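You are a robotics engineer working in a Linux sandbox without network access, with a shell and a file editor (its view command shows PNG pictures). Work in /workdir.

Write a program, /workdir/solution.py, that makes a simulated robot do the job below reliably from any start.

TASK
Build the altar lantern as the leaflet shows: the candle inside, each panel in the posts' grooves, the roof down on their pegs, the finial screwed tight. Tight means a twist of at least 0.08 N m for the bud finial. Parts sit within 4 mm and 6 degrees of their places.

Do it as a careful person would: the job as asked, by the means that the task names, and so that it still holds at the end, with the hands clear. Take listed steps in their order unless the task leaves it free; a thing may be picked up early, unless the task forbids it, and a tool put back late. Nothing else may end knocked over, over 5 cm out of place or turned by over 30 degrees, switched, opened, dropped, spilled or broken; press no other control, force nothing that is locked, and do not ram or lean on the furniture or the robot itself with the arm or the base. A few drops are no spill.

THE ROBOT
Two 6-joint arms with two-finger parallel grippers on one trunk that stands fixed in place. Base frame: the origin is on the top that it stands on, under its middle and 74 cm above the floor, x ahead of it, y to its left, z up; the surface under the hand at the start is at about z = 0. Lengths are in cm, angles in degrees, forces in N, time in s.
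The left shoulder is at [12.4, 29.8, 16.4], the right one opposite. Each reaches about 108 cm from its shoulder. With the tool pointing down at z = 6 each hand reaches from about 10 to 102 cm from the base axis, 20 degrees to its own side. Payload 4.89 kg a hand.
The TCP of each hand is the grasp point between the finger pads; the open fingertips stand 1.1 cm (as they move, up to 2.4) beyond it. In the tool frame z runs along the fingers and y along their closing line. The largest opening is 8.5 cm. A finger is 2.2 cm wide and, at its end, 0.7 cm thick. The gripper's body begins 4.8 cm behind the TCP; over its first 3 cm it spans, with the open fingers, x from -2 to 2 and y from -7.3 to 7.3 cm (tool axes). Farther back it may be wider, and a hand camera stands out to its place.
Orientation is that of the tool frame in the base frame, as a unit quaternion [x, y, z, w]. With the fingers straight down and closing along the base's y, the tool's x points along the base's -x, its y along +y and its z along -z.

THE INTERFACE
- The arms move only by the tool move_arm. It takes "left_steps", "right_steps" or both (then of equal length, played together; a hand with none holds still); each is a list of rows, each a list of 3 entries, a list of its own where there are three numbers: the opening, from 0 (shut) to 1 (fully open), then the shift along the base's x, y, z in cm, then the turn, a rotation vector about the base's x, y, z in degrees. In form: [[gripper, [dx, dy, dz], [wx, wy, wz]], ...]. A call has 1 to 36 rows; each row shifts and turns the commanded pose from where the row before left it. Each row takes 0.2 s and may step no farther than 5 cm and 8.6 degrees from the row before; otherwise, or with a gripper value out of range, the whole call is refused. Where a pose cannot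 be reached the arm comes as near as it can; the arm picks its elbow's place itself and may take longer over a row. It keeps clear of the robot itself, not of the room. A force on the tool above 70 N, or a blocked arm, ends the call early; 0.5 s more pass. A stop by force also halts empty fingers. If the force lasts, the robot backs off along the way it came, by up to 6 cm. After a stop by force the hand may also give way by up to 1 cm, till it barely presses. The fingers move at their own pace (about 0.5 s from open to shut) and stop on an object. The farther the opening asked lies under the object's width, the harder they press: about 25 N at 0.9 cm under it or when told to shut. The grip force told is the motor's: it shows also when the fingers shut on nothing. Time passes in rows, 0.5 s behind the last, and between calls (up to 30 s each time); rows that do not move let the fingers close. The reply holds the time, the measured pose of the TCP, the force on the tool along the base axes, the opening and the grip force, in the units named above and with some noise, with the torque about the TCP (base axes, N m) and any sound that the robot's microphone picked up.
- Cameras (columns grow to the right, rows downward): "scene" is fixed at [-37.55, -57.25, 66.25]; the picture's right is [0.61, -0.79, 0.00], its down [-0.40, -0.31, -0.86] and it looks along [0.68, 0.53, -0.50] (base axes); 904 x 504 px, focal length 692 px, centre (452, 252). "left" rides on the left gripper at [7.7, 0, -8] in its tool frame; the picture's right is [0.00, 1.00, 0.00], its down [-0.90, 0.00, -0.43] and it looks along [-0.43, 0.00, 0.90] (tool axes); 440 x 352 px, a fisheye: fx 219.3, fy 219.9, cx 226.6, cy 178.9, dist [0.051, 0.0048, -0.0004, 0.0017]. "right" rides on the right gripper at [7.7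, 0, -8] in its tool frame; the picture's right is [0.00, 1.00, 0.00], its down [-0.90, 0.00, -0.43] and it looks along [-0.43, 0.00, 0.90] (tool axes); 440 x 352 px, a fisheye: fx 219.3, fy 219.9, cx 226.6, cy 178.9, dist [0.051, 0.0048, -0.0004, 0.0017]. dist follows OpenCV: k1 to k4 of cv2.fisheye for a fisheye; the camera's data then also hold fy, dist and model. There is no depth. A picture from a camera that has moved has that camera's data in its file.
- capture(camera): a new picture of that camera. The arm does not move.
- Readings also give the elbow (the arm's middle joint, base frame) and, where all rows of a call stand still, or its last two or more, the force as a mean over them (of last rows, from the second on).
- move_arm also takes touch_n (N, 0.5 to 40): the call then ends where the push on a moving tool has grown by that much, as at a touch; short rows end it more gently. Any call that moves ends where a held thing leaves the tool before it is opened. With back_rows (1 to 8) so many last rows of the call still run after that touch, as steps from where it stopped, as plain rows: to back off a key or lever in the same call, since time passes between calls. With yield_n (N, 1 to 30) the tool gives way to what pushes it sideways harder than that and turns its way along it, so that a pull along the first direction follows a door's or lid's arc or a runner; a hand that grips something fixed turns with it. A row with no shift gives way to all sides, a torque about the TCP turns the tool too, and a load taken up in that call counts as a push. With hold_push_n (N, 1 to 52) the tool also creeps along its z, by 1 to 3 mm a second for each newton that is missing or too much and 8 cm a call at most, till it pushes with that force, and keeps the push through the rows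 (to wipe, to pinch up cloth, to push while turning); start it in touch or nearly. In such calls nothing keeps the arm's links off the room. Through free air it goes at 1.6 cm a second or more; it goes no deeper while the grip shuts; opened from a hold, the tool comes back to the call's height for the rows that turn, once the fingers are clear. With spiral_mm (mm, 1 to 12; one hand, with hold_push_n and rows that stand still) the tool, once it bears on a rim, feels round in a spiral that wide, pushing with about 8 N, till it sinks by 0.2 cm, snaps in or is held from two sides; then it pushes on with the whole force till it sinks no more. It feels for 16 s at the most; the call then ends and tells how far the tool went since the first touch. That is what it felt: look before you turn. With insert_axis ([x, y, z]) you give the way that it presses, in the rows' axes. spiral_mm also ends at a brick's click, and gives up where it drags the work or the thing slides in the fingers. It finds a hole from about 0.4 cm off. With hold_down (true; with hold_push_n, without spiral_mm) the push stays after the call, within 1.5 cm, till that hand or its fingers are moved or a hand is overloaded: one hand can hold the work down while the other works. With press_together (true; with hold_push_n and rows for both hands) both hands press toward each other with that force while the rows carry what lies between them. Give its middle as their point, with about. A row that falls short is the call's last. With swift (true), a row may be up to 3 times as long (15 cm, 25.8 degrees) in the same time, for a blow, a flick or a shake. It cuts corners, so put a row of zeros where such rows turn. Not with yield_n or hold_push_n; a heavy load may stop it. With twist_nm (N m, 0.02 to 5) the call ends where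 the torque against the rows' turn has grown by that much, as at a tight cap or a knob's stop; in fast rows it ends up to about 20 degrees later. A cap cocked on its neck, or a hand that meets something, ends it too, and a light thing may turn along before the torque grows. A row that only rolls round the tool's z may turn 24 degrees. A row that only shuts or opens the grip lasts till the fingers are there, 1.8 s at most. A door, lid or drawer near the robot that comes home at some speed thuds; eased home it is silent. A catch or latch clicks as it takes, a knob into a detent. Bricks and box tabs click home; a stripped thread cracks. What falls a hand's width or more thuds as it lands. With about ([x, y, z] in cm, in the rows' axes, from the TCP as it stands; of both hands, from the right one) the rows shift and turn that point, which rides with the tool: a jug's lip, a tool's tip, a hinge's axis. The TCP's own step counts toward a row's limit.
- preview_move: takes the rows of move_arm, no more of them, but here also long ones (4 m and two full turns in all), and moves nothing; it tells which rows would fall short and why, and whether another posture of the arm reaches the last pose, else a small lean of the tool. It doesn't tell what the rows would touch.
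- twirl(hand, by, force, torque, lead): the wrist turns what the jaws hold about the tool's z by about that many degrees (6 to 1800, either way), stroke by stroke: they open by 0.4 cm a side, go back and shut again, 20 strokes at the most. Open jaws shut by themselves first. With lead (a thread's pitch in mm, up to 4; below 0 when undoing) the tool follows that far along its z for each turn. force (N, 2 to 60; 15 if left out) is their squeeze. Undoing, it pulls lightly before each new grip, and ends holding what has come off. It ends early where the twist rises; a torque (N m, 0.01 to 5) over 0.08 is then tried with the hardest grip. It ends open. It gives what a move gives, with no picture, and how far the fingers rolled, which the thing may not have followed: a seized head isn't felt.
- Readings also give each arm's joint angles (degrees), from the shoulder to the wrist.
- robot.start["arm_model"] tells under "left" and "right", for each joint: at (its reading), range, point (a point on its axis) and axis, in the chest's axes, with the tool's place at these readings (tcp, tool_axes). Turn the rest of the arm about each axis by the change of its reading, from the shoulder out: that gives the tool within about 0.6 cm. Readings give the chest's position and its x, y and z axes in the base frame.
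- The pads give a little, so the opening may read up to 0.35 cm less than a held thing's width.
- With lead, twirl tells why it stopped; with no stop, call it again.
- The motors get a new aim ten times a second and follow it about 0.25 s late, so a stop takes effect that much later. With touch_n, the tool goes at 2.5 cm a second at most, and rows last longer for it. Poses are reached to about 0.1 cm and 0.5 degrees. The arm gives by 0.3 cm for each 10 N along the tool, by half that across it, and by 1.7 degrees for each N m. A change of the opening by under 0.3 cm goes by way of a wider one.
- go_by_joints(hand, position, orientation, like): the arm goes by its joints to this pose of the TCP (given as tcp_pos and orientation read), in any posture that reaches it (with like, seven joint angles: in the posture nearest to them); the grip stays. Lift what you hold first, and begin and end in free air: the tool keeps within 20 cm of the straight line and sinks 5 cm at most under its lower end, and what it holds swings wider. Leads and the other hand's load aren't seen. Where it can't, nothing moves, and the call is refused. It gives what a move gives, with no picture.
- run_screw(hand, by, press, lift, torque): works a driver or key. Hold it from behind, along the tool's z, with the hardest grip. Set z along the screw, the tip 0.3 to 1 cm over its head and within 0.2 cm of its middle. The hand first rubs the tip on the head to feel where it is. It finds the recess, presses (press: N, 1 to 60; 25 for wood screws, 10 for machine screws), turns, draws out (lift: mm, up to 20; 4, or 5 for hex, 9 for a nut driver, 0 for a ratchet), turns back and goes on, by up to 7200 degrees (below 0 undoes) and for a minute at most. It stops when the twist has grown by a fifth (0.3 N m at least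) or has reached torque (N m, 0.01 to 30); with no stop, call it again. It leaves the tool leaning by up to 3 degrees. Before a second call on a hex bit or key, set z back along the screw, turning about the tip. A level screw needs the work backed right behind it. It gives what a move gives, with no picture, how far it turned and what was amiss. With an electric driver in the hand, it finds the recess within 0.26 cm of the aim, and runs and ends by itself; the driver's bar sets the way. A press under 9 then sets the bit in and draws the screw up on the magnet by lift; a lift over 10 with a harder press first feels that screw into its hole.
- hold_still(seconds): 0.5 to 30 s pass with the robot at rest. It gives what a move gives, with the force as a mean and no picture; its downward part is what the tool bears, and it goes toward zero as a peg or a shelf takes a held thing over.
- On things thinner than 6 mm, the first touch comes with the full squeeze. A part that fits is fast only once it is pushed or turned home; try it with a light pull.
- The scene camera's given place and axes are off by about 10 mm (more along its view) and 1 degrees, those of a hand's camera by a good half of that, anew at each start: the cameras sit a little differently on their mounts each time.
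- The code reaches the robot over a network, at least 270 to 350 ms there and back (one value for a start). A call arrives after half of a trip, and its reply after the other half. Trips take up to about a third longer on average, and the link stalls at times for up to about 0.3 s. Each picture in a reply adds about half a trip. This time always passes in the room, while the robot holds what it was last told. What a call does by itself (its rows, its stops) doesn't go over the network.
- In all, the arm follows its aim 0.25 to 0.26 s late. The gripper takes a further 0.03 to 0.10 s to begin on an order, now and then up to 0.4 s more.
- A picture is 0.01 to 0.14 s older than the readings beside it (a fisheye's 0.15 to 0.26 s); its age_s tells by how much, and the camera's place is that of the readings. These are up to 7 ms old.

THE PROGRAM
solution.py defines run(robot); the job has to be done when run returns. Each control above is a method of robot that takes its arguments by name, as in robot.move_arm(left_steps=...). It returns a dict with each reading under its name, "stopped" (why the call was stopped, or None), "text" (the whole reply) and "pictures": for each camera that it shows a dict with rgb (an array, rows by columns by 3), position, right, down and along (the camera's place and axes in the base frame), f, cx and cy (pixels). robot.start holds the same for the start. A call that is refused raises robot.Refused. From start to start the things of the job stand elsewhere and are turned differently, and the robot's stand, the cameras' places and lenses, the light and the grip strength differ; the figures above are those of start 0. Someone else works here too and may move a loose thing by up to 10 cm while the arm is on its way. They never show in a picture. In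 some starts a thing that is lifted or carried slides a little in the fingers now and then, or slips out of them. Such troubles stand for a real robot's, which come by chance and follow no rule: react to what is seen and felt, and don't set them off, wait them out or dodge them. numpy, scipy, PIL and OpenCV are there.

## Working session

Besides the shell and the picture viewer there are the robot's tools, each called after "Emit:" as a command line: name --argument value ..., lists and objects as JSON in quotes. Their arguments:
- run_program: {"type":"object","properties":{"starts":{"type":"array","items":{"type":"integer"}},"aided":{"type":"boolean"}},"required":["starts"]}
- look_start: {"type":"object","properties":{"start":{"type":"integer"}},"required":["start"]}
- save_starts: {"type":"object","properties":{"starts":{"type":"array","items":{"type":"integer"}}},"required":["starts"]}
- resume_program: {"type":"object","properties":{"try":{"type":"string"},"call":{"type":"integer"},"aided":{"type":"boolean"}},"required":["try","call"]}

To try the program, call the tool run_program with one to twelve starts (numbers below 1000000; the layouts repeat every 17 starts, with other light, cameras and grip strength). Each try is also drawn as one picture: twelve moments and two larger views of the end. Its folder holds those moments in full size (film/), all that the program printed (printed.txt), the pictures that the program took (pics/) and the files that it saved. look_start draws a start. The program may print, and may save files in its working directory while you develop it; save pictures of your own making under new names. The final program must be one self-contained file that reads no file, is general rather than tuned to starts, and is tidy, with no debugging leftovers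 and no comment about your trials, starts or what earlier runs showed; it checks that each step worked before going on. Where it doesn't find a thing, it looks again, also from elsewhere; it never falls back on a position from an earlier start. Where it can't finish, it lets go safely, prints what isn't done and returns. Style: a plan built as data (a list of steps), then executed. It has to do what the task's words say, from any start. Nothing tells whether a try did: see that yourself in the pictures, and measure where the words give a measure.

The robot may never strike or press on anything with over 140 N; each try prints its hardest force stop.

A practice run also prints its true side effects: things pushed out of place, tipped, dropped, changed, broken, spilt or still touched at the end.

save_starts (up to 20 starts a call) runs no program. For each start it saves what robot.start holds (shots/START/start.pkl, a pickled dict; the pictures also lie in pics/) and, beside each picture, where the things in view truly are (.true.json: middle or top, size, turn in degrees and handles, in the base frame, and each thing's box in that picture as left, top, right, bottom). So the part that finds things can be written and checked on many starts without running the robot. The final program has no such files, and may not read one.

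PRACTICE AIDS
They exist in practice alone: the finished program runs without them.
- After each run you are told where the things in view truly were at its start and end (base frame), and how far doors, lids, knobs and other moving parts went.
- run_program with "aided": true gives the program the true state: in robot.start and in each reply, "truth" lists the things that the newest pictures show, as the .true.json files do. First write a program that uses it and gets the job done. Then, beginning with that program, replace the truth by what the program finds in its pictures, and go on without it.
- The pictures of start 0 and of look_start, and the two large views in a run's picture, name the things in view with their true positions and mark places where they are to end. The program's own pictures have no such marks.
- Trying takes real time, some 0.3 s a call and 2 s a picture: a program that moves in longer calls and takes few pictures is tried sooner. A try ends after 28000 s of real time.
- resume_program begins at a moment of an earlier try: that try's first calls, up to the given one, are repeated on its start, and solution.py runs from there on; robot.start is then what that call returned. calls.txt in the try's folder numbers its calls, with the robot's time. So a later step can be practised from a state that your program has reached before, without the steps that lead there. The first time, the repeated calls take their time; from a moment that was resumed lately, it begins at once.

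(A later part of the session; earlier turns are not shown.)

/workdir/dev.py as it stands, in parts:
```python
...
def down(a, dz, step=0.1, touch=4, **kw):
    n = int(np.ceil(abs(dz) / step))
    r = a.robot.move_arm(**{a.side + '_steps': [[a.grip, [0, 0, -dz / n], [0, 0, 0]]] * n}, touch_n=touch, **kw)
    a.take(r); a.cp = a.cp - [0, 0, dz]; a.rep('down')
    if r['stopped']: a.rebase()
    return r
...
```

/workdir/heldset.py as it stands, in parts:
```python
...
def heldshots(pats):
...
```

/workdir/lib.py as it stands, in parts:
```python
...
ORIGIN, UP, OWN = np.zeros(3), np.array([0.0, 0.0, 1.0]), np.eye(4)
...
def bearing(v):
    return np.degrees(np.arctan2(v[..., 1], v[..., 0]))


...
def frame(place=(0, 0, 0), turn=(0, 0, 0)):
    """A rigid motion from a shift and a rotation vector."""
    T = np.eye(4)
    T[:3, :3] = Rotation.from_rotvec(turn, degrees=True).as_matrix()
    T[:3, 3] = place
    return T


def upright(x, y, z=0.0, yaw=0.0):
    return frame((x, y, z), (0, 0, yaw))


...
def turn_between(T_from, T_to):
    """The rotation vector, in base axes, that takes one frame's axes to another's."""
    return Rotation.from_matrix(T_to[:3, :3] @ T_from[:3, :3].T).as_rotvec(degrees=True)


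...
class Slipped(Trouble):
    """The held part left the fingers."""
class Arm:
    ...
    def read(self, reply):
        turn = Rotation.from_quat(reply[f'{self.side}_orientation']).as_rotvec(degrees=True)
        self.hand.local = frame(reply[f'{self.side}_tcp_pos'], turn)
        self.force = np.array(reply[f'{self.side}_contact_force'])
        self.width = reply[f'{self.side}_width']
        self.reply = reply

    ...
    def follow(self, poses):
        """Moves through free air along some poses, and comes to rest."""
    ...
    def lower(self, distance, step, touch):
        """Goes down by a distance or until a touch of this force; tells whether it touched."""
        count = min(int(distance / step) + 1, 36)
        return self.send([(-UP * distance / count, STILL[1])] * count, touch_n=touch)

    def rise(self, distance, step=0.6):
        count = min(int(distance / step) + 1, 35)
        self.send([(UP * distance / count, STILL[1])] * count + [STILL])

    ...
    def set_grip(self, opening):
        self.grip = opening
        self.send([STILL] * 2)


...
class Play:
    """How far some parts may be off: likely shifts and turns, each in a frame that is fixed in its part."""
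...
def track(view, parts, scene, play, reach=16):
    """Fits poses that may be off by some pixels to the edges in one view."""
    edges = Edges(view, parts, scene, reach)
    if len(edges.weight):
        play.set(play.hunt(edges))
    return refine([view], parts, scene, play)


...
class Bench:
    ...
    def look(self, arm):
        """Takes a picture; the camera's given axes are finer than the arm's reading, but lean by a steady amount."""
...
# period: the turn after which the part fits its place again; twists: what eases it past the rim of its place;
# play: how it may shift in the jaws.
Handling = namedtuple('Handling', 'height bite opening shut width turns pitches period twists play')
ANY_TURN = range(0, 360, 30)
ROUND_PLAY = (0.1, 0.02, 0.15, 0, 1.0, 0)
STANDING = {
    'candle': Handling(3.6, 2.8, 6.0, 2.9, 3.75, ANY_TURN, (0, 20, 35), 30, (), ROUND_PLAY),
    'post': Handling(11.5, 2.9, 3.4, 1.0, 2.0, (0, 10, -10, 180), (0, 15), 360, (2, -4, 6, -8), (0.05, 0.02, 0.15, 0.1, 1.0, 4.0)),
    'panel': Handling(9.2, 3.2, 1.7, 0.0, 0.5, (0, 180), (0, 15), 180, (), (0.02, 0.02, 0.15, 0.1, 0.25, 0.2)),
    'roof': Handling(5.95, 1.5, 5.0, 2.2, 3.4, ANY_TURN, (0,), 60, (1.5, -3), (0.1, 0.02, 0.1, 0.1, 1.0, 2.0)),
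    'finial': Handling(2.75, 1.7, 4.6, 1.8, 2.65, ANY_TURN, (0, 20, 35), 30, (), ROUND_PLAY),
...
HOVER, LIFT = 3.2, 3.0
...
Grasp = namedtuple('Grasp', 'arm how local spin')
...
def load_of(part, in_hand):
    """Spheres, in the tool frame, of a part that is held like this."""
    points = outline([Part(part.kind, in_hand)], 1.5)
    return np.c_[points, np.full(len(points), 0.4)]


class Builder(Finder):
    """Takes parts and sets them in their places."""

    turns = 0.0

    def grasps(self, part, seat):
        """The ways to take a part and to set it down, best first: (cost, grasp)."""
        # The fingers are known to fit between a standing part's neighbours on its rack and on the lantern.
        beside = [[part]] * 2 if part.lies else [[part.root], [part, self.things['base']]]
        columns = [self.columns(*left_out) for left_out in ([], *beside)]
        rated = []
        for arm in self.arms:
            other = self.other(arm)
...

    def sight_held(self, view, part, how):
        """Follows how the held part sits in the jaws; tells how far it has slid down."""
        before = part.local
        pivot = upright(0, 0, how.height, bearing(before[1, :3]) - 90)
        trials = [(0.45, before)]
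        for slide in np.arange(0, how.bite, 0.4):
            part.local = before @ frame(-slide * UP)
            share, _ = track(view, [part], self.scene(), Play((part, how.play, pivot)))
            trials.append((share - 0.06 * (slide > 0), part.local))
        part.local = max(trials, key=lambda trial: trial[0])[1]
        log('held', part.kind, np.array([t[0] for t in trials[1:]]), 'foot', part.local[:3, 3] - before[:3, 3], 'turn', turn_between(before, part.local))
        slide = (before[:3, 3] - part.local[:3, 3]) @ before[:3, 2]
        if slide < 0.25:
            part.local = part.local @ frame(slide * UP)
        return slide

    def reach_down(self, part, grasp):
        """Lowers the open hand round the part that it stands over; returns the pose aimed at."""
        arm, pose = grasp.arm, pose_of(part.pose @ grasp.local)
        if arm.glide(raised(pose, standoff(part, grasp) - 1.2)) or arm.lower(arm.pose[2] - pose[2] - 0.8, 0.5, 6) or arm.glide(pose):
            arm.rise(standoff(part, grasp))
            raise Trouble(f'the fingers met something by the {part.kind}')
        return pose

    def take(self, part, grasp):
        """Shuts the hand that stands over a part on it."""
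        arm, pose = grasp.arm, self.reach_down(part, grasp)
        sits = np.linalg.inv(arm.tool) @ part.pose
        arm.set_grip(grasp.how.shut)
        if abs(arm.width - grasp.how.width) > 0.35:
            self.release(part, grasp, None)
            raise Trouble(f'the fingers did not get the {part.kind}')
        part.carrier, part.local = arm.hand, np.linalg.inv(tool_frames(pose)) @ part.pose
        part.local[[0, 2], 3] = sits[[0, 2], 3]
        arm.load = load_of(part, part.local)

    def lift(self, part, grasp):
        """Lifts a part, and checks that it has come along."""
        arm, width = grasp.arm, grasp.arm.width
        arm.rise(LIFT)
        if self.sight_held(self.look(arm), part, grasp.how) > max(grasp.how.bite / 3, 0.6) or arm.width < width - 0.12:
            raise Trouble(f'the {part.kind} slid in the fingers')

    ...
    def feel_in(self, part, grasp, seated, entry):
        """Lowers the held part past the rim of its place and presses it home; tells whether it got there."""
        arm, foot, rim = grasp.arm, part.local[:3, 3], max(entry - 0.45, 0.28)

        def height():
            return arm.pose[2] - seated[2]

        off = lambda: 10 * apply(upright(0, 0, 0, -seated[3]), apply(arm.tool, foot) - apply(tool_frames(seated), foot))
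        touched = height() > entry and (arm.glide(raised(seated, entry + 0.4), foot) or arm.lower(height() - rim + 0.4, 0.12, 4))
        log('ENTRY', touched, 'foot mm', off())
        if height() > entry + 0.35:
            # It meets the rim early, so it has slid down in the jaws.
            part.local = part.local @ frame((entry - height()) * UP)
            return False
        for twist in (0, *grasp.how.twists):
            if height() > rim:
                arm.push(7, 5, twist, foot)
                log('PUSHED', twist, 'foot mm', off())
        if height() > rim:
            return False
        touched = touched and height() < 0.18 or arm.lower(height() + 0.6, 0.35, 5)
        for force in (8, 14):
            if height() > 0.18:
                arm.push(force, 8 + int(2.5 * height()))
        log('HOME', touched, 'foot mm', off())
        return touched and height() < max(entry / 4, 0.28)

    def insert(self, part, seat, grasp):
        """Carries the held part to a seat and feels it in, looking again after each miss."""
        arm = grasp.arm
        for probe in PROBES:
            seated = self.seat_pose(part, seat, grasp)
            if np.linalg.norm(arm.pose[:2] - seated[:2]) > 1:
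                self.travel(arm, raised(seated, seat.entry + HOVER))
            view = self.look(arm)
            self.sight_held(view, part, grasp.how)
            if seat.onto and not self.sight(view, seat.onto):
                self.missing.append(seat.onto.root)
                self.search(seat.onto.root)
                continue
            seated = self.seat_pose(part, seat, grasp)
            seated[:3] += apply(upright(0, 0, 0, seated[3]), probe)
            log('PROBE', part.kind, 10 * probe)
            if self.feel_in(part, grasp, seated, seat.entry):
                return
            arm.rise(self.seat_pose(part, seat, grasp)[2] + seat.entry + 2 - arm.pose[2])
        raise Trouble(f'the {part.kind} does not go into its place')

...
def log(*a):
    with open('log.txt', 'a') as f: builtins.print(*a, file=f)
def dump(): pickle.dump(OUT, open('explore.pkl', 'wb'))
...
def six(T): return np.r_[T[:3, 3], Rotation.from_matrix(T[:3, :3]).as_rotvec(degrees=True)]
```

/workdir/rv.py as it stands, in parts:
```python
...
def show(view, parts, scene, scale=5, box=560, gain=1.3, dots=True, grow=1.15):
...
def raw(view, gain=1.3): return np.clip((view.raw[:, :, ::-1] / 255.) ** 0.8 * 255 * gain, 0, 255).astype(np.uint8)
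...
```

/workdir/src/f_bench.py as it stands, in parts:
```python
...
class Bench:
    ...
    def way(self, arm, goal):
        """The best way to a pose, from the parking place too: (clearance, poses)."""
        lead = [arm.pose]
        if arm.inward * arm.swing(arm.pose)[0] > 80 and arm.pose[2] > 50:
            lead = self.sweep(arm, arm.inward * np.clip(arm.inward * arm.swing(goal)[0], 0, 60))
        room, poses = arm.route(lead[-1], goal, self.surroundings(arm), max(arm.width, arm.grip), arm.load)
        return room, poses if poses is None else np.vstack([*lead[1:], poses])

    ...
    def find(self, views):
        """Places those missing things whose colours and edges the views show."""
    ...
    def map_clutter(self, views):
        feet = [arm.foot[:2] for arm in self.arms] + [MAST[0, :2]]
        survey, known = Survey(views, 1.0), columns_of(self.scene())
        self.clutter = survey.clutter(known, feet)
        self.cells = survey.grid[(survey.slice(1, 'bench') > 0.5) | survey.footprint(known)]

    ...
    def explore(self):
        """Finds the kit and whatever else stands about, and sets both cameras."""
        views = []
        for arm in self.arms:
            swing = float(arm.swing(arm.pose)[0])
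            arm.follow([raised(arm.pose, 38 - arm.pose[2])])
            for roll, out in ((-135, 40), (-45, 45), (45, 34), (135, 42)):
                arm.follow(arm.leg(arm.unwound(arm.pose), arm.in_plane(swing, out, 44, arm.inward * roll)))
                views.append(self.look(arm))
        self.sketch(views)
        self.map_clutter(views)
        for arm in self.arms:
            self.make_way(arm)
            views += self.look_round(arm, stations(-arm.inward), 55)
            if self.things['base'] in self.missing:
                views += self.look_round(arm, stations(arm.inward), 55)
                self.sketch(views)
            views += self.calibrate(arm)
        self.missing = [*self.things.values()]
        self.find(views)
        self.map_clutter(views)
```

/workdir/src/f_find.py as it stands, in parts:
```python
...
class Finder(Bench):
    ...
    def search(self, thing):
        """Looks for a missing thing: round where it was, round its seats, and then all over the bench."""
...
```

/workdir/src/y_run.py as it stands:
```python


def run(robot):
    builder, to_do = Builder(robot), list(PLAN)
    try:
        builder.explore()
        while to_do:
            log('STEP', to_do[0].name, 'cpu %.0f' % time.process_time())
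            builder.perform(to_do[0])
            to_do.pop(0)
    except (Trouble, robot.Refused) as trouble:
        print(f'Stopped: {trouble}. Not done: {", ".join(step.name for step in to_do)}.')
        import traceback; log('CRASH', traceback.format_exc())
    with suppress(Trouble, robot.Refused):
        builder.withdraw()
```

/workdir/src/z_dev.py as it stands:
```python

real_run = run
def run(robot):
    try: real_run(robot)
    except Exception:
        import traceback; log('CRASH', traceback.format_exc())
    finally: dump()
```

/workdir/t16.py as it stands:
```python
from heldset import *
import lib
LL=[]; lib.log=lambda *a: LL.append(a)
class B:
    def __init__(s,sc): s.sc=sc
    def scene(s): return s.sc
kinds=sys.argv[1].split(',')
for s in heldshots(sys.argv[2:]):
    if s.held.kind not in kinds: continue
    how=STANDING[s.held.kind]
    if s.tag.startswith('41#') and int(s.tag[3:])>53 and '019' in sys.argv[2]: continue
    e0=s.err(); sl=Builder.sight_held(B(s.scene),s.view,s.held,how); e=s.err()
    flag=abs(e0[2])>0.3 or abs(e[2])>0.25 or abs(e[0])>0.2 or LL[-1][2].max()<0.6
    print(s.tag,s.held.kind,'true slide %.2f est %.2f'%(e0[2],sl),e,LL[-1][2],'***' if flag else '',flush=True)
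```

View /workdir/view/a.png

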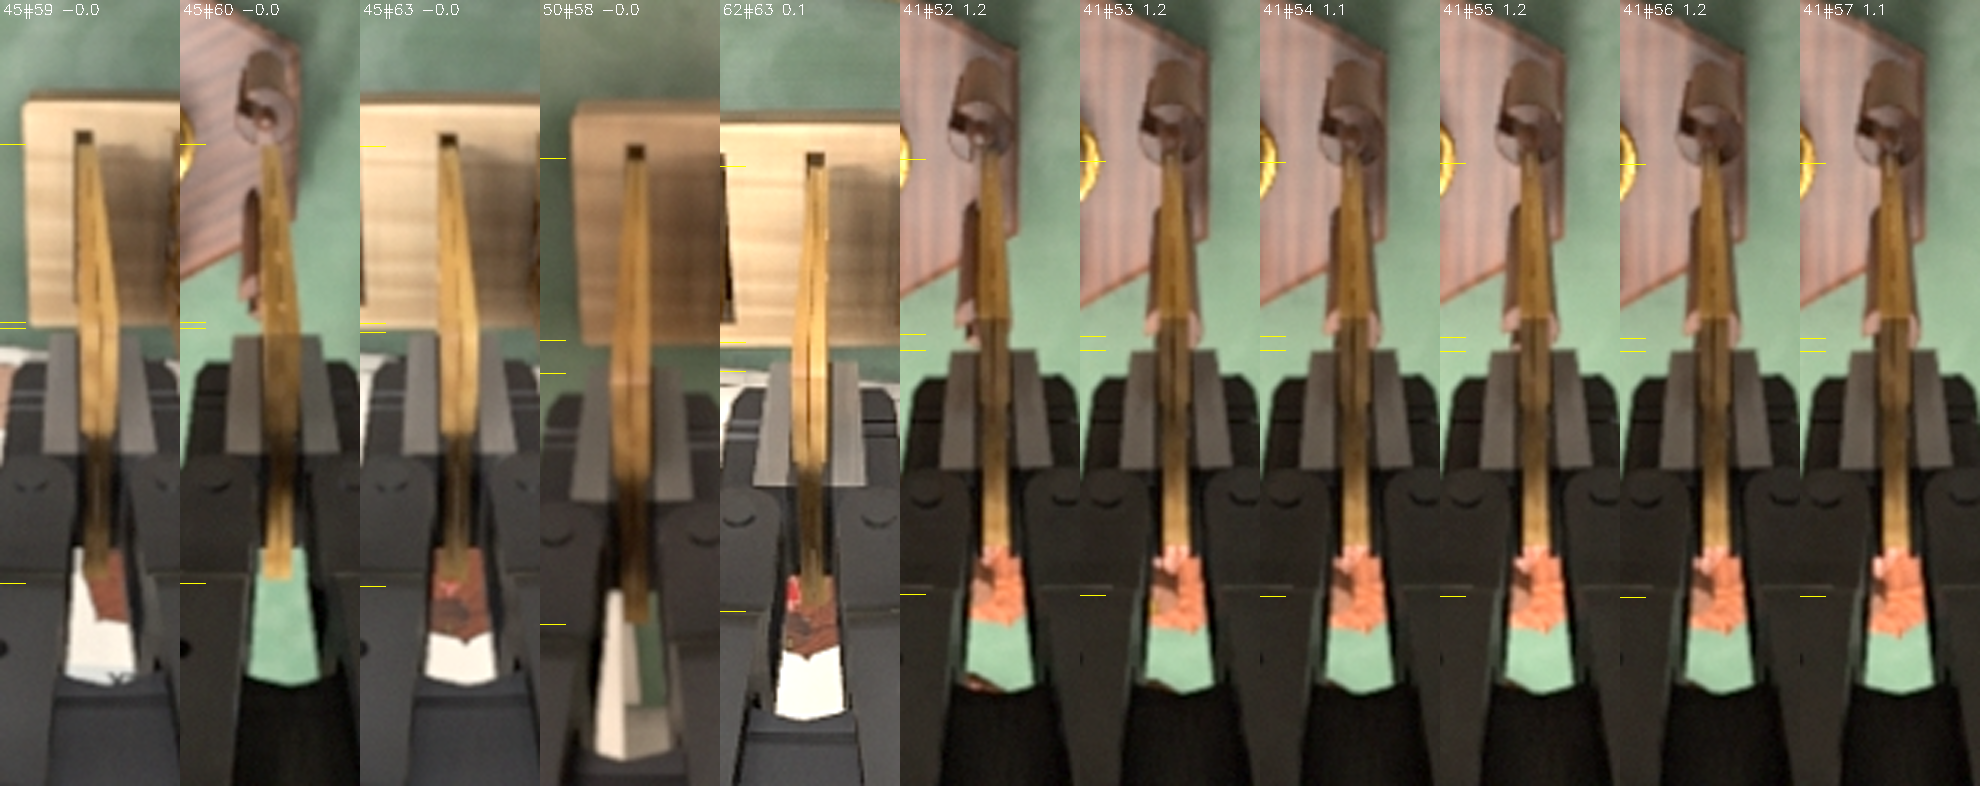

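```bash
cd /workdir; export OMP_NUM_THREADS=1; grep -B3 -A14 "w=0.36" runs/020_start42/log.txt | cut -c1-200 | head -40; cat > t18.py <<'E'
from heldset import *
import lib
ims=[]
for s in heldshots(['020_start42','020_start50','020_start242']):
    if s.held.kind=='panel' and abs(s.err()[2])>0.4:
        print(s.tag,s.err(),s.o['width'],s.true, six(s.held.local))
        im=cv2.resize(raw(s.view)[90:352,150:310],None,fx=3,fy=3,interpolation=cv2.INTER_CUBIC); ims.append(im)
cv2.imwrite('view/a.png',np.hstack(ims))
E
python t18.py; python t16.py post,candle 021 | cut -c1-150
```

```text
PROBE panel [0. 0. 0.]
   [821] l 2r {'touch_n': 6} pose=[ 25.15  -2.74  24.7  -46.31  -0.26] miss=[1.13 0.11 0.82] F=[0.9 0.1 0. ] w=0.48 g=30.9  
   [822] l 2r {'touch_n': 6} pose=[ 25.05  -2.81  24.66 -46.77  -0.26] miss=[ 0.91 -0.45  1.03] F=[-0.4  0.6 -0.1] w=0.48 g=31.1  
   [824] l 2r {'touch_n': 6} pose=[ 25.03  -2.8   24.52 -46.77  -0.26] miss=[ 0.7  -0.76  0.2 ] F=[ 0.1 -0.1  0. ] w=0.36 g=29.6  
   [827] l 11r {'touch_n': 4} pose=[ 25.11  -2.77  23.38 -46.77  -0.26] miss=[ 1.5  -0.46  1.32] F=[ 0.9 -0.7  0.5] w=0.36 g=29.9  
ENTRY False foot mm [ 0.49  0.34 92.62]
   [833] l 29r {'touch_n': 5} pose=[ 25.05  -2.66  15.33 -46.77  -0.06] miss=[ 0.9   0.64 19.44] F=[-0.2 -0.8  1.2] w=0.36 g=29.6 stopped in row 25 (left hand): the force on the tool changed by as muc
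   [836] l 11r {'hold_push_n': 8, 'insert_axis': [0, 0, -1]} pose=[ 25.05  -2.68  15.33 -46.77  -0.26] miss=[0.9  0.44 0.  ] F=[-0.8  0.8  8.4] w=0.36 g=29.5  
   [839] l 11r {'hold_push_n': 14, 'insert_axis': [0, 0, -1]} pose=[ 25.04  -2.71  15.33 -46.77  -0.11] miss=[0.8  0.14 0.  ] F=[-0.2  0.6 13.5] w=0.36 g=29.4  
HOME True foot mm [-0.14  0.13 12.12]
   [841] l 2r  pose=[ 25.03  -2.7   15.33 -46.77  -0.26] miss=[0.7  0.24 0.  ] F=[-0.1 -0.4 -0.1] w=1.68 g=0.0  
   [843] l 7r  pose=[ 24.88  -2.65  20.17 -46.77  -0.26] miss=[-0.8   0.74 -3.64] F=[0.1 0.2 0.3] w=1.68 g=0.1  
   look #63
sight base 0.87 921 [-0.01 -0.01  0.    0.    0.    0.03]
INSPECT panel 0.90 47 [-0.05  0.03 -0.09  0.15 -0.16 -0.  ]
STEP panel 5 cpu 73
grasps [('l', 0, 0, 0, 3.0), ('l', 0, 0, 180, 3.0), ('l', 180, 0, 0, 3.0)] 16
approach left (0, 0, 0) room 2.6 2.8
   preview every row is in reach
   [850] l 14r  pose=[41.16 27.14 14.32 21.56 -0.11] miss=[ 1.37  0.44 -4.84] F=[-0.4 -0.2  0.1] w=1.68 g=0.0  
   look #64
sight panel rack 0.92 364 [ 0.04  0.02  0.    0.    0.   -0.19]
   [852] l 2r {'touch_n': 6} pose=[41.04 27.08 14.12 21.09 -0.11] miss=[ 0.51 -0.25 -0.21] F=[-0.4 -0.6  0. ] w=1.68 g=0.0  
42#62 [0.05 0.   2.68] 0.48 {'name': 'pierced panel', 'centre': [25.0, -2.7, 17.9], 'size': [5.8, 0.5, 10.0], 'yaw': -46.0, 'tilt': 0, 'foot_top_z': [12.9, 22.9]} [ -0.03  -0.     9.24   0.   180.     0.  ]
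50#57 [0.08 0.58 3.01] 0.32 {'name': 'pierced panel', 'centre': [30.9, 12.9, 17.4], 'size': [5.8, 0.5, 10.0], 'yaw': 42.0, 'tilt': 7, 'foot_top_z': [12.4, 22.4]} [   0.01    0.      9.16    0.   -180.     -0.  ]
242#67 [ 0.02 -0.03  0.6 ] 0.5 {'name': 'pierced panel', 'centre': [42.9, -3.9, 20.0], 'size': [5.8, 0.5, 10.0], 'yaw': -120.0, 'tilt': 0, 'foot_top_z': [15.0, 25.0]} [   0.02    0.      9.25    0.   -180.     -0.  ]
45#31 candle true slide 0.00 est -0.09 [-0.08  0.01  0.  ] [0.82 0.75 0.45 0.25 0.25 0.27 0.25] 
45#32 candle true slide -0.02 est -0.12 [-0.09 -0.01 -0.02] [0.63 0.58 0.28 0.28 0.3  0.28 0.32] 
45#35 post true slide 0.00 est -0.02 [ 0.03 -0.03  0.  ] [0.79 0.69 0.68 0.62 0.61 0.6  0.62 0.6 ] 
45#36 post true slide -0.03 est -0.02 [ 0.08 -0.03 -0.03] [0.81 0.7  0.71 0.7  0.62 0.61 0.61 0.6 ] 
45#39 post true slide 0.04 est -0.02 [0.03 0.03 0.04] [0.76 0.66 0.64 0.6  0.61 0.61 0.59 0.57] 
45#40 post true slide -0.04 est 0.03 [ 0.02  0.06 -0.04] [0.85 0.8  0.69 0.63 0.64 0.62 0.64 0.62] 
45#43 post true slide 0.06 est 0.04 [ 0.04 -0.    0.06] [0.79 0.69 0.64 0.6  0.58 0.62 0.59 0.58] 
45#44 post true slide -0.00 est 0.07 [ 0.04  0.   -0.  ] [0.87 0.82 0.71 0.66 0.66 0.64 0.65 0.64] 
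45#47 post true slide 0.02 est -0.03 [ 0.01 -0.    0.02] [0.81 0.67 0.67 0.67 0.63 0.65 0.62 0.52] 
45#48 post true slide 0.05 est 0.00 [0.04 0.03 0.05] [0.87 0.81 0.71 0.68 0.69 0.59 0.59 0.55] 
45#51 post true slide 0.02 est 0.04 [ 0.08 -0.04  0.02] [0.8  0.74 0.67 0.67 0.65 0.66 0.64 0.61] 
45#52 post true slide 0.01 est 0.05 [ 0.02 -0.04  0.01] [0.92 0.86 0.69 0.67 0.66 0.56 0.57 0.55] 
45#55 post true slide 0.06 est 0.01 [ 0.04 -0.02  0.06] [0.81 0.77 0.7  0.67 0.65 0.63 0.62 0.59] 
45#56 post true slide -0.05 est 0.03 [ 0.07 -0.02 -0.05] [0.87 0.81 0.71 0.6  0.61 0.61 0.62 0.59] 
50#30 candle true slide -0.01 est -0.07 [-0.02 -0.06 -0.01] [0.71 0.48 0.42 0.29 0.29 0.24 0.27] 
50#31 candle true slide -0.03 est -0.11 [-0.1  -0.   -0.03] [0.79 0.74 0.42 0.33 0.34 0.28 0.34] 
50#34 post true slide 0.07 est 0.06 [ 0.07 -0.02  0.07] [0.83 0.73 0.71 0.63 0.62 0.63 0.63 0.57] 
50#35 post true slide 0.05 est 0.04 [0.09 0.04 0.05] [0.84 0.74 0.75 0.63 0.62 0.6  0.63 0.59] 
50#38 post true slide -0.00 est -0.03 [ 0.04  0.02 -0.  ] [0.8  0.68 0.65 0.6  0.6  0.63 0.63 0.58] 
50#39 post true slide -0.07 est -0.01 [ 0.06  0.   -0.07] [0.88 0.81 0.73 0.67 0.65 0.64 0.62 0.63] 
50#42 post true slide 0.07 est 0.06 [ 0.1  -0.01  0.07] [0.83 0.72 0.71 0.59 0.6  0.57 0.56 0.58] 
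50#43 post true slide 0.06 est 0.04 [ 0.01 -0.03  0.06] [0.91 0.85 0.66 0.61 0.61 0.62 0.53 0.51] 
50#46 post true slide 0.04 est -0.00 [0.   0.03 0.04] [0.83 0.7  0.67 0.64 0.62 0.62 0.58 0.57] 
50#47 post true slide -0.05 est 0.00 [ 0.    0.02 -0.05] [0.93 0.87 0.76 0.66 0.66 0.67 0.64 0.64] 
50#50 post true slide 0.03 est -0.04 [0.03 0.04 0.03] [0.85 0.69 0.65 0.64 0.61 0.63 0.62 0.59] 
50#51 post true slide -0.03 est -0.04 [-0.01 -0.05 -0.03] [0.93 0.87 0.71 0.68 0.58 0.6  0.61 0.56] 
50#54 post true slide 0.01 est -0.00 [0.05 0.01 0.01] [0.83 0.77 0.64 0.63 0.61 0.62 0.59 0.59] 
50#55 post true slide -0.06 est 0.10 [ 0.06 -0.05 -0.06] [0.78 0.71 0.66 0.58 0.57 0.58 0.56 0.56] 
62#31 candle true slide -0.02 est 0.01 [-0.03 -0.04 -0.02] [0.72 0.55 0.53 0.31 0.26 0.24 0.27] 
62#32 candle true slide -0.02 est -0.04 [-0.12 -0.04 -0.02] [0.68 0.63 0.29 0.32 0.37 0.37 0.38] 
62#35 post true slide 0.01 est 0.02 [ 0.02 -0.05  0.01] [0.87 0.76 0.68 0.7  0.63 0.63 0.64 0.59] 
62#36 post true slide -0.04 est 0.02 [-0.01 -0.03 -0.04] [0.86 0.79 0.74 0.65 0.6  0.65 0.65 0.54] 
62#39 post true slide -0.01 est 0.08 [-0.02 -0.05 -0.01] [0.84 0.73 0.69 0.68 0.65 0.66 0.65 0.62] 
62#40 post true slide -0.03 est 0.07 [ 0.02 -0.04 -0.03] [0.89 0.84 0.71 0.64 0.63 0.64 0.58 0.59] 
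62#43 post true slide 0.02 est 0.03 [-0.02  0.01  0.02] [0.86 0.78 0.7  0.67 0.61 0.65 0.64 0.57] 
62#44 post true slide 0.01 est 0.03 [-0.02  0.01  0.01] [0.93 0.86 0.75 0.69 0.65 0.68 0.67 0.6 ] 
62#47 post true slide 0.04 est -0.01 [-0.04 -0.01  0.04] [0.83 0.69 0.68 0.67 0.63 0.65 0.65 0.53] 
62#48 post true slide -0.01 est -0.01 [-0.01  0.01 -0.01] [0.89 0.84 0.73 0.61 0.6  0.64 0.64 0.54] 
62#51 post true slide 0.05 est 0.09 [ 0.01 -0.05  0.05] [0.82 0.78 0.68 0.64 0.64 0.64 0.62 0.58] 
62#52 post true slide 0.04 est 0.06 [-0.02  0.02  0.04] [0.95 0.89 0.72 0.6  0.59 0.61 0.62 0.56] 
62#55 post true slide 0.01 est 0.06 [-0.01  0.06  0.01] [0.86 0.8  0.69 0.68 0.64 0.65 0.69 0.58] 
62#56 post true slide 0.01 est 0.03 [0.03 0.04 0.01] [0.89 0.85 0.73 0.61 0.6  0.62 0.61 0.53] 
```

View /workdir/view/a.png

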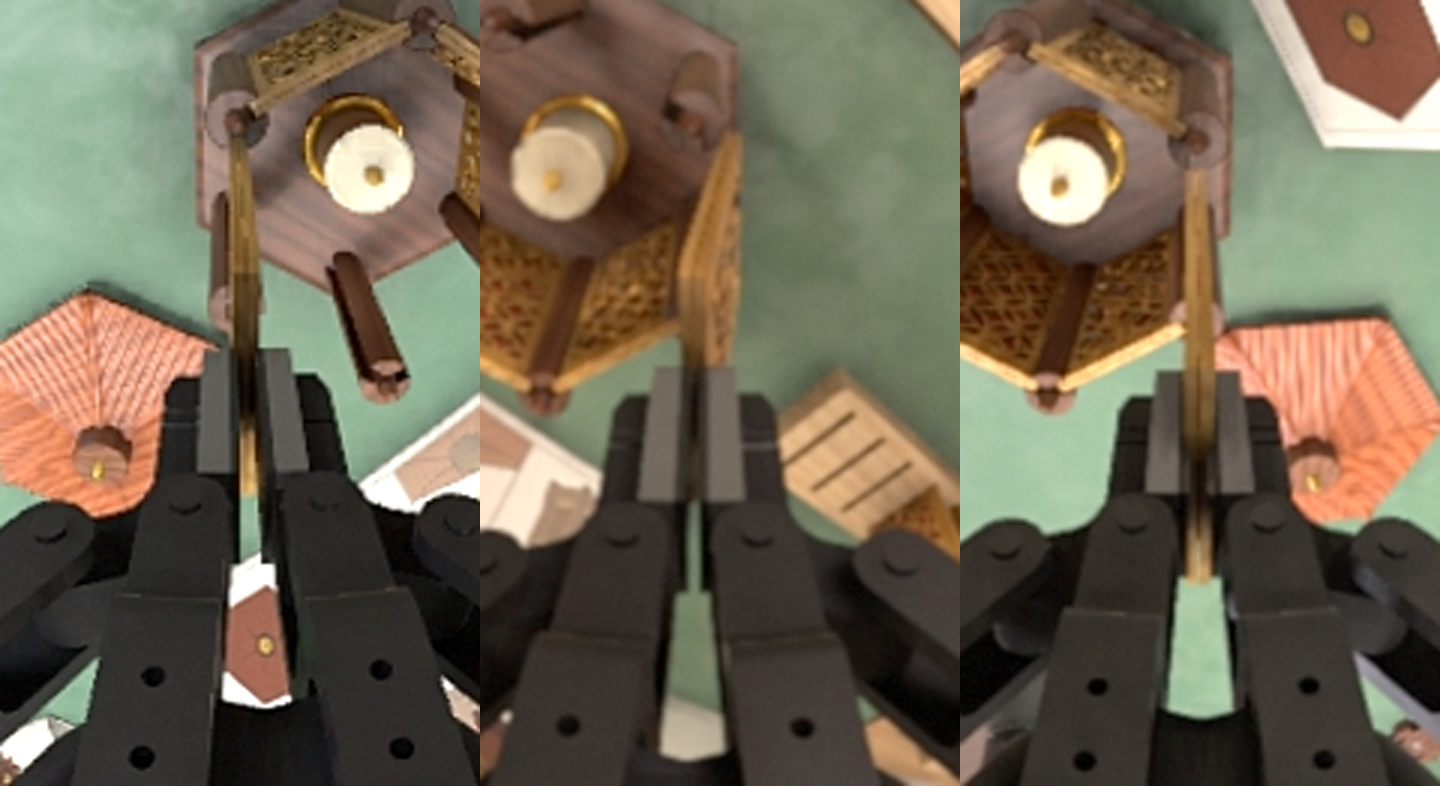

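```bash
cd /workdir; export OMP_NUM_THREADS=1; python - <<'E'
import re
p='src/g_build.py'; s=open(p).read()
s=s.replace("""'panel': Handling(9.2, 3.2, 1.7, 0.0, 0.5, (0, 180), (0, 15), 180, (), (0.02, 0.02, 0.15, 0.1, 0.25, 0.2)),""","""'panel': Handling(9.2, 3.2, 1.7, 0.0, 0.5, (0, 180), (0, 15), 180, (), None),""")
s=s.replace("""# play: how it may shift in the jaws.""","""# play: how it may shift in the jaws (a panel shows the camera only its edge, so its slide is felt instead).""")
s=s.replace("""ROUND_PLAY = (0.1, 0.02, 0.15, 0, 1.0, 0)""","""ROUND_PLAY, DANGLING_PLAY = (0.1, 0.02, 0.15, 0, 1.0, 0), (0.05, 0.05, 0.1, 5.0, 1.5, 1.0)""")
a=s.index("    def sight_held("); b=s.index("    def reach_down(")
s=s[:a]+'''    def sight_held(self, view, part, grasp):
        """Follows how the held part sits in the jaws; tells how far it has slid down."""
        how, (first, width) = grasp.how, self.gripped
        pivot = upright(0, 0, how.height, bearing(first[1, :3]) - 90)
        if grasp.arm.width < width - 0.1:
            play, guesses = DANGLING_PLAY, [first @ frame((0.3 - how.bite) * UP)]
        elif how.play:
            play, guesses = how.play, [part.local] + [first @ frame(-slide * UP) for slide in np.arange(0.4, how.bite, 0.4)]
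        else:
            return 0.0
        trials = [(0.45, guesses[0])]
        for guess in guesses:
            part.local = guess
            share, _ = track(view, [part], self.scene(), Play((part, play, pivot)))
            trials.append((share - 0.06 * (guess is not guesses[0]), part.local))
        part.local = max(trials, key=lambda trial: trial[0])[1]
        log('held', part.kind, np.array([t[0] for t in trials[1:]]), 'foot', part.local[:3, 3] - first[:3, 3], 'turn', turn_between(first, part.local))
        slide = (first[:3, 3] - part.local[:3, 3]) @ first[:3, 2]
        if slide < 0.25:
            part.local = part.local @ frame(slide * UP)
        return slide

'''+s[b:]
s=s.replace("""        arm.load = load_of(part, part.local)
""","""        arm.load, self.gripped = load_of(part, part.local), (part.local, arm.width)
""")
s=s.replace("""        arm, width = grasp.arm, grasp.arm.width
        arm.rise(LIFT)
        if self.sight_held(self.look(arm), part, grasp.how) > max(grasp.how.bite / 3, 0.6) or arm.width < width - 0.12:
""","""        grasp.arm.rise(LIFT)
        if self.sight_held(self.look(grasp.arm), part, grasp) > max(grasp.how.bite / 3, 0.6):
""")
s=s.replace("self.sight_held(view, part, grasp.how)","self.sight_held(view, part, grasp)")
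s=s.replace("arm.lower(height() + 0.6, 0.35, 5)","arm.lower(height() + grasp.how.bite, 0.35, 5)").replace("max(entry / 4, 0.28)","max(entry / 3, 0.28)")
s=s.replace("""    turns = 0.0
""","""    turns = 0.0  # that the finial has made on its thread
    gripped = None  # the held part's frame in the hand, and the width of the jaws, when they shut
""")
open(p,'w').write(s)
p='src/b_arm.py'; s=open(p).read()
s=s.replace("""        count = min(int(distance / step) + 1, 36)
""","""        count = min(int(abs(distance) / step) + 1, 36)
""").replace("count = min(int(distance / step) + 1, 35)","count = min(int(abs(distance) / step) + 1, 35)")
open(p,'w').write(s)
E
./build.sh src/y_run.py src/z_dev.py
cat > t16.py <<'E'
from heldset import *
import lib, types
LL=[]; lib.log=lambda *a: LL.append(a)
class B:
    def __init__(s,sc): s.sc=sc
    def scene(s): return s.sc
kinds=sys.argv[1].split(',')
for s in heldshots(sys.argv[2:]):
    if s.held.kind not in kinds: continue
    how=STANDING[s.held.kind]; b=B(s.scene); b.gripped=(s.held.local,s.o['width'])
    e0=s.err()
    if s.held.kind=='panel':
        if e0[2]<2: continue
        b.gripped=(s.held.local,1.0)
    g=Grasp(types.SimpleNamespace(width=s.o['width']),how,None,0)
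    sl=Builder.sight_held(b,s.view,s.held,g); e=s.err()
    flag=abs(e0[2])>0.3 or abs(e[2])>0.25 or abs(e[0])>0.2 or LL[-1][2].max()<0.6
    print(s.tag,s.held.kind,'true slide %.2f est %.2f'%(e0[2],sl),e,*LL[-1][2:],'***' if flag else '',flush=True)
E
python t16.py panel 020_start42 020_start50; python t16.py roof,finial,candle 020
```

```text
42#62 panel true slide 2.68 est 2.79 [-0.06 -0.02 -0.11] [0.83] foot [0.3  0.04 2.79] turn [-0.21  2.14 -0.02] ***
50#57 panel true slide 3.01 est 2.85 [0.13 0.07 0.13] [0.76] foot [-0.11  1.06  2.85] turn [-6.29 -0.68  0.26] ***
242#31 candle true slide -0.02 est -0.12 [-0.02  0.04 -0.02] [0.67 0.52 0.42 0.3  0.42 0.53 0.43] foot [ 0.08 -0.01 -0.12] turn [0.   0.54 0.  ] 
242#70 roof true slide 0.06 est 0.01 [-0.02  0.    0.06] [0.82 0.76 0.74 0.28] foot [-0.02 -0.    0.01] turn [ 0.03 -0.04 -0.16] 
242#73 finial true slide -0.07 est -0.19 [ 0.01 -0.03 -0.07] [0.88 0.73 0.38 0.01 0.06] foot [ 0.03  0.   -0.19] turn [0.   0.52 0.  ] 
36#30 candle true slide 0.01 est -0.13 [-0.05 -0.01  0.01] [0.65 0.47 0.23 0.2  0.43 0.46 0.36] foot [ 0.1  -0.01 -0.13] turn [-0.   0.3  0. ] 
36#69 roof true slide 0.06 est 0.03 [ 0.06 -0.    0.06] [0.89 0.83 0.82 0.3 ] foot [-0.01  0.01  0.03] turn [-0.03 -0.06  0.17] 
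36#72 finial true slide 0.04 est -0.13 [-0.08  0.03  0.04] [0.84 0.77 0.67 0.07 0.1 ] foot [ 0.01  0.   -0.13] turn [-0.    0.26 -0.  ] 
41#31 candle true slide 0.07 est -0.10 [-0.06 -0.08  0.07] [0.56 0.47 0.1  0.23 0.33 0.43 0.23] foot [-0.02  0.   -0.1 ] turn [0.   0.15 0.  ] ***
41#71 roof true slide 0.05 est 0.01 [ 0.06 -0.04  0.05] [0.87 0.81 0.29 0.3 ] foot [0.01 0.03 0.01] turn [-0.07 -0.26  0.25] 
41#74 finial true slide 0.02 est -0.04 [-0.02 -0.05  0.02] [0.8  0.75 0.63 0.08 0.21] foot [ 0.03  0.01 -0.04] turn [0.   0.24 0.  ] 
42#31 candle true slide -0.01 est -0.08 [-0.11 -0.03 -0.01] [0.7  0.55 0.46 0.25 0.26 0.33 0.29] foot [ 0.07  0.   -0.08] turn [0.   0.33 0.  ] 
42#71 roof true slide 0.05 est -0.01 [ 0.06 -0.04  0.05] [0.88 0.82 0.82 0.3 ] foot [ 0.01  0.02 -0.01] turn [-0.07  0.32  0.22] 
42#74 finial true slide 0.10 est -0.11 [-0.1  -0.02  0.1 ] [0.84 0.74 0.56 0.09 0.13] foot [ 0.06  0.01 -0.11] turn [-0.    0.46 -0.  ] 
43#31 candle true slide -0.03 est -0.14 [-0.07 -0.04 -0.03] [0.74 0.5  0.31 0.25 0.33 0.39 0.43] foot [ 0.14  0.   -0.14] turn [-0.    0.74 -0.  ] 
43#70 roof true slide 0.02 est 0.02 [ 0.   -0.04  0.02] [0.8  0.72 0.72 0.26] foot [ 0.14 -0.    0.02] turn [ 0.02 -0.36 -0.  ] 
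43#73 finial true slide 0.03 est -0.04 [-0.04  0.02  0.03] [ 0.56  0.5   0.17 -0.01  0.13] foot [ 0.    0.   -0.04] turn [0.   0.14 0.  ] ***
44#31 candle true slide 0.00 est -0.19 [-0.01 -0.02  0.  ] [0.59 0.43 0.21 0.35 0.42 0.45 0.37] foot [ 0.02  0.01 -0.19] turn [0.   0.25 0.  ] ***
44#32 candle true slide 0.17 est -0.05 [-0.02 -0.02  0.17] [0.58 0.46 0.28 0.23 0.29 0.32 0.32] foot [ 0.05  0.01 -0.05] turn [0.   0.26 0.  ] ***
44#72 roof true slide 0.03 est -0.05 [ 0.11 -0.02  0.03] [0.79 0.74 0.73 0.27] foot [-0.02  0.   -0.05] turn [0.02 0.54 0.12] 
44#80 finial true slide 0.09 est -0.10 [ 0.03 -0.01  0.09] [0.61 0.43 0.14 0.04 0.07] foot [-0.02  0.   -0.1 ] turn [0.   0.06 0.  ] 
46#31 candle true slide 0.05 est -0.06 [-0.05  0.02  0.05] [0.77 0.68 0.39 0.24 0.41 0.46 0.35] foot [ 0.08  0.01 -0.06] turn [0.   0.12 0.  ] 
46#71 roof true slide 0.02 est 0.02 [ 0.04 -0.08  0.02] [0.84 0.79 0.78 0.25] foot [-0.01  0.03  0.02] turn [-0.06 -0.18 -0.09] 
46#74 finial true slide 0.05 est -0.09 [-0.06 -0.    0.05] [0.83 0.77 0.67 0.14 0.12] foot [ 0.03  0.02 -0.09] turn [ 0.    0.33 -0.  ] 
47#31 candle true slide 0.05 est -0.10 [-0.12 -0.02  0.05] [0.68 0.43 0.36 0.21 0.2  0.2  0.19] foot [ 0.08 -0.   -0.1 ] turn [0.   0.23 0.  ] 
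47#71 roof true slide 0.05 est 0.02 [0.   0.04 0.05] [0.88 0.82 0.8  0.29] foot [-0.13  0.01  0.02] turn [-0.04 -0.35  0.03] 
47#74 finial true slide 0.01 est -0.02 [-0.04  0.    0.01] [0.83 0.76 0.72 0.07 0.09] foot [-0.01  0.   -0.02] turn [0.   0.01 0.  ] 
48#31 candle true slide 0.38 est 0.17 [-0.17 -0.05  0.38] [0.76 0.7  0.34 0.45 0.53 0.51 0.52] foot [0.15 0.01 0.17] turn [-0.    0.77 -0.  ] ***
48#70 roof true slide 0.19 est 0.10 [ 0.06 -0.03  0.19] [0.89 0.83 0.83 0.31] foot [-0.02  0.04  0.1 ] turn [-0.11  0.13 -0.19] 
48#73 finial true slide 0.06 est -0.18 [-0.12 -0.02  0.06] [0.85 0.75 0.69 0.08 0.1 ] foot [ 0.01 -0.   -0.18] turn [0.   0.29 0.  ] 
49#36 candle true slide -0.04 est -0.10 [ 0.02  0.01 -0.04] [0.64 0.52 0.53 0.24 0.46 0.46 0.34] foot [ 0.07  0.   -0.1 ] turn [0.   0.31 0.  ] 
49#75 roof true slide 0.12 est -0.00 [0.05 0.01 0.12] [0.88 0.8  0.79 0.28] foot [-0.01  0.02 -0.  ] turn [-0.08 -0.06 -0.21] 
49#78 finial true slide -0.01 est -0.03 [-0.03 -0.01 -0.01] [0.52 0.44 0.15 0.19 0.18] foot [-0.01  0.01 -0.03] turn [-0.   -0.07  0.  ] ***
50#30 candle true slide -0.01 est -0.09 [-0.04  0.01 -0.01] [0.8  0.62 0.3  0.37 0.35 0.52 0.39] foot [ 0.09  0.01 -0.09] turn [0.   0.29 0.  ] 
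```

```bash
cd /workdir; export OMP_NUM_THREADS=1; python - <<'E'
p='src/f_bench.py'; s=open(p).read()
s=s.replace('''        """Finds the kit and whatever else stands about, and sets both cameras."""''','''        """Finds the kit and whatever else stands about, and sets both cameras; returns the views taken."""''')
s=s.replace('''        self.find(views)
        self.map_clutter(views)
''','''        self.find(views)
        self.map_clutter(views)
        return views
''')
open(p,'w').write(s)
p='src/f_find.py'; s=open(p).read()
s+='''
    def take_stock(self):
        """Explores the bench, and looks again for what that did not show."""
        views = self.explore()
        for thing in list(self.missing):
            if thing in self.missing:
                self.search(thing)
            self.map_clutter(views)
'''
open(p,'w').write(s)
p='src/y_run.py'; s=open(p).read()
s=s.replace("builder.explore()","builder.take_stock()")
open(p,'w').write(s)
E
cat > src/z_dev.py <<'E'

FAULTS = {}
exec(open('/workdir/faults.py').read())
START = int(os.getcwd().split('start')[-1].split('_')[0]) if 'start' in os.getcwd() else -1
PENDING = {k: list(v) for k, v in FAULTS.get(START, {}).items()}
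NOW = [None]
def fault(kind):
    todo = PENDING.get(NOW[0])
    if todo and todo[0][0] == kind:
        log('INJECT', NOW[0], todo[0]); return todo.pop(0)[1]
_perform, _lift, _travel = Builder.perform, Builder.lift, Builder.travel
def perform(self, step): NOW[0] = step.name; return _perform(self, step)
def regrip(self, part, grasp, s):
    arm = grasp.arm; arm.set_grip(grasp.how.opening); arm.rise(s); arm.set_grip(grasp.how.shut)
def let_fall(arm):
    grip = arm.grip; arm.set_grip(min(arm.width + 1.0, 8.5)); arm.set_grip(grip); raise Slipped('it slipped out of the fingers')
def lift(self, part, grasp):
    s = fault('slide')
    if s: regrip(self, part, grasp, s)
    s = fault('late slide')
    if s: regrip(self, part, grasp, s); return grasp.arm.rise(LIFT)
    h = fault('fall')
    if h: grasp.arm.rise(h); let_fall(grasp.arm)
    return _lift(self, part, grasp)
def travel(self, arm, goal):
    f = fault('drop') if len(arm.load) else None
    if f is None: return _travel(self, arm, goal)
    room, poses = self.way(arm, goal)
    d = np.linalg.norm(poses[:, :2] - poses[0, :2], axis=1)
    arm.follow(poses[:int(np.argmax(d >= f * d[-1])) + 1]); let_fall(arm)
Builder.perform, Builder.lift, Builder.travel = perform, lift, travel

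real_run = run
def run(robot):
    try: real_run(robot)
    except Exception:
        import traceback; log('CRASH', traceback.format_exc())
    finally: dump()
E
cat > faults.py <<'E'
FAULTS = {
 300: {'candle': [('slide', 1.4)], 'post 1': [('slide', 1.5)], 'post 2': [('late slide', 1.2)], 'post 3': [('late slide', 2.2)], 'post 4': [('fall', 1.5)], 'panel 1': [('slide', 3.0)], 'panel 2': [('slide', 2.0)], 'panel 3': [('late slide', 2.95)], 'panel 4': [('fall', 1.5)], 'roof': [('slide', 0.8)], 'finial on its stud': [('slide', 0.9)]},
 301: {'candle': [('fall', 3)], 'post 1': [('fall', 3)], 'post 5': [('fall', 5)], 'panel 1': [('fall', 3)], 'panel 5': [('fall', 5)], 'roof': [('fall', 3)], 'finial on its stud': [('fall', 3)]},
}
E
./build.sh src/y_run.py src/z_dev.py; cat build.sh
```

```text
#!/bin/bash
# usage: build.sh [extra files]   (development build)
cd /workdir; cat src/[a-w]_*.py src/x_dev.py "$@" > solution.py; cat src/[a-w]_*.py src/x_dev.py > lib.py; python3 -c "import ast;ast.parse(open('/workdir/solution.py').read())"
```

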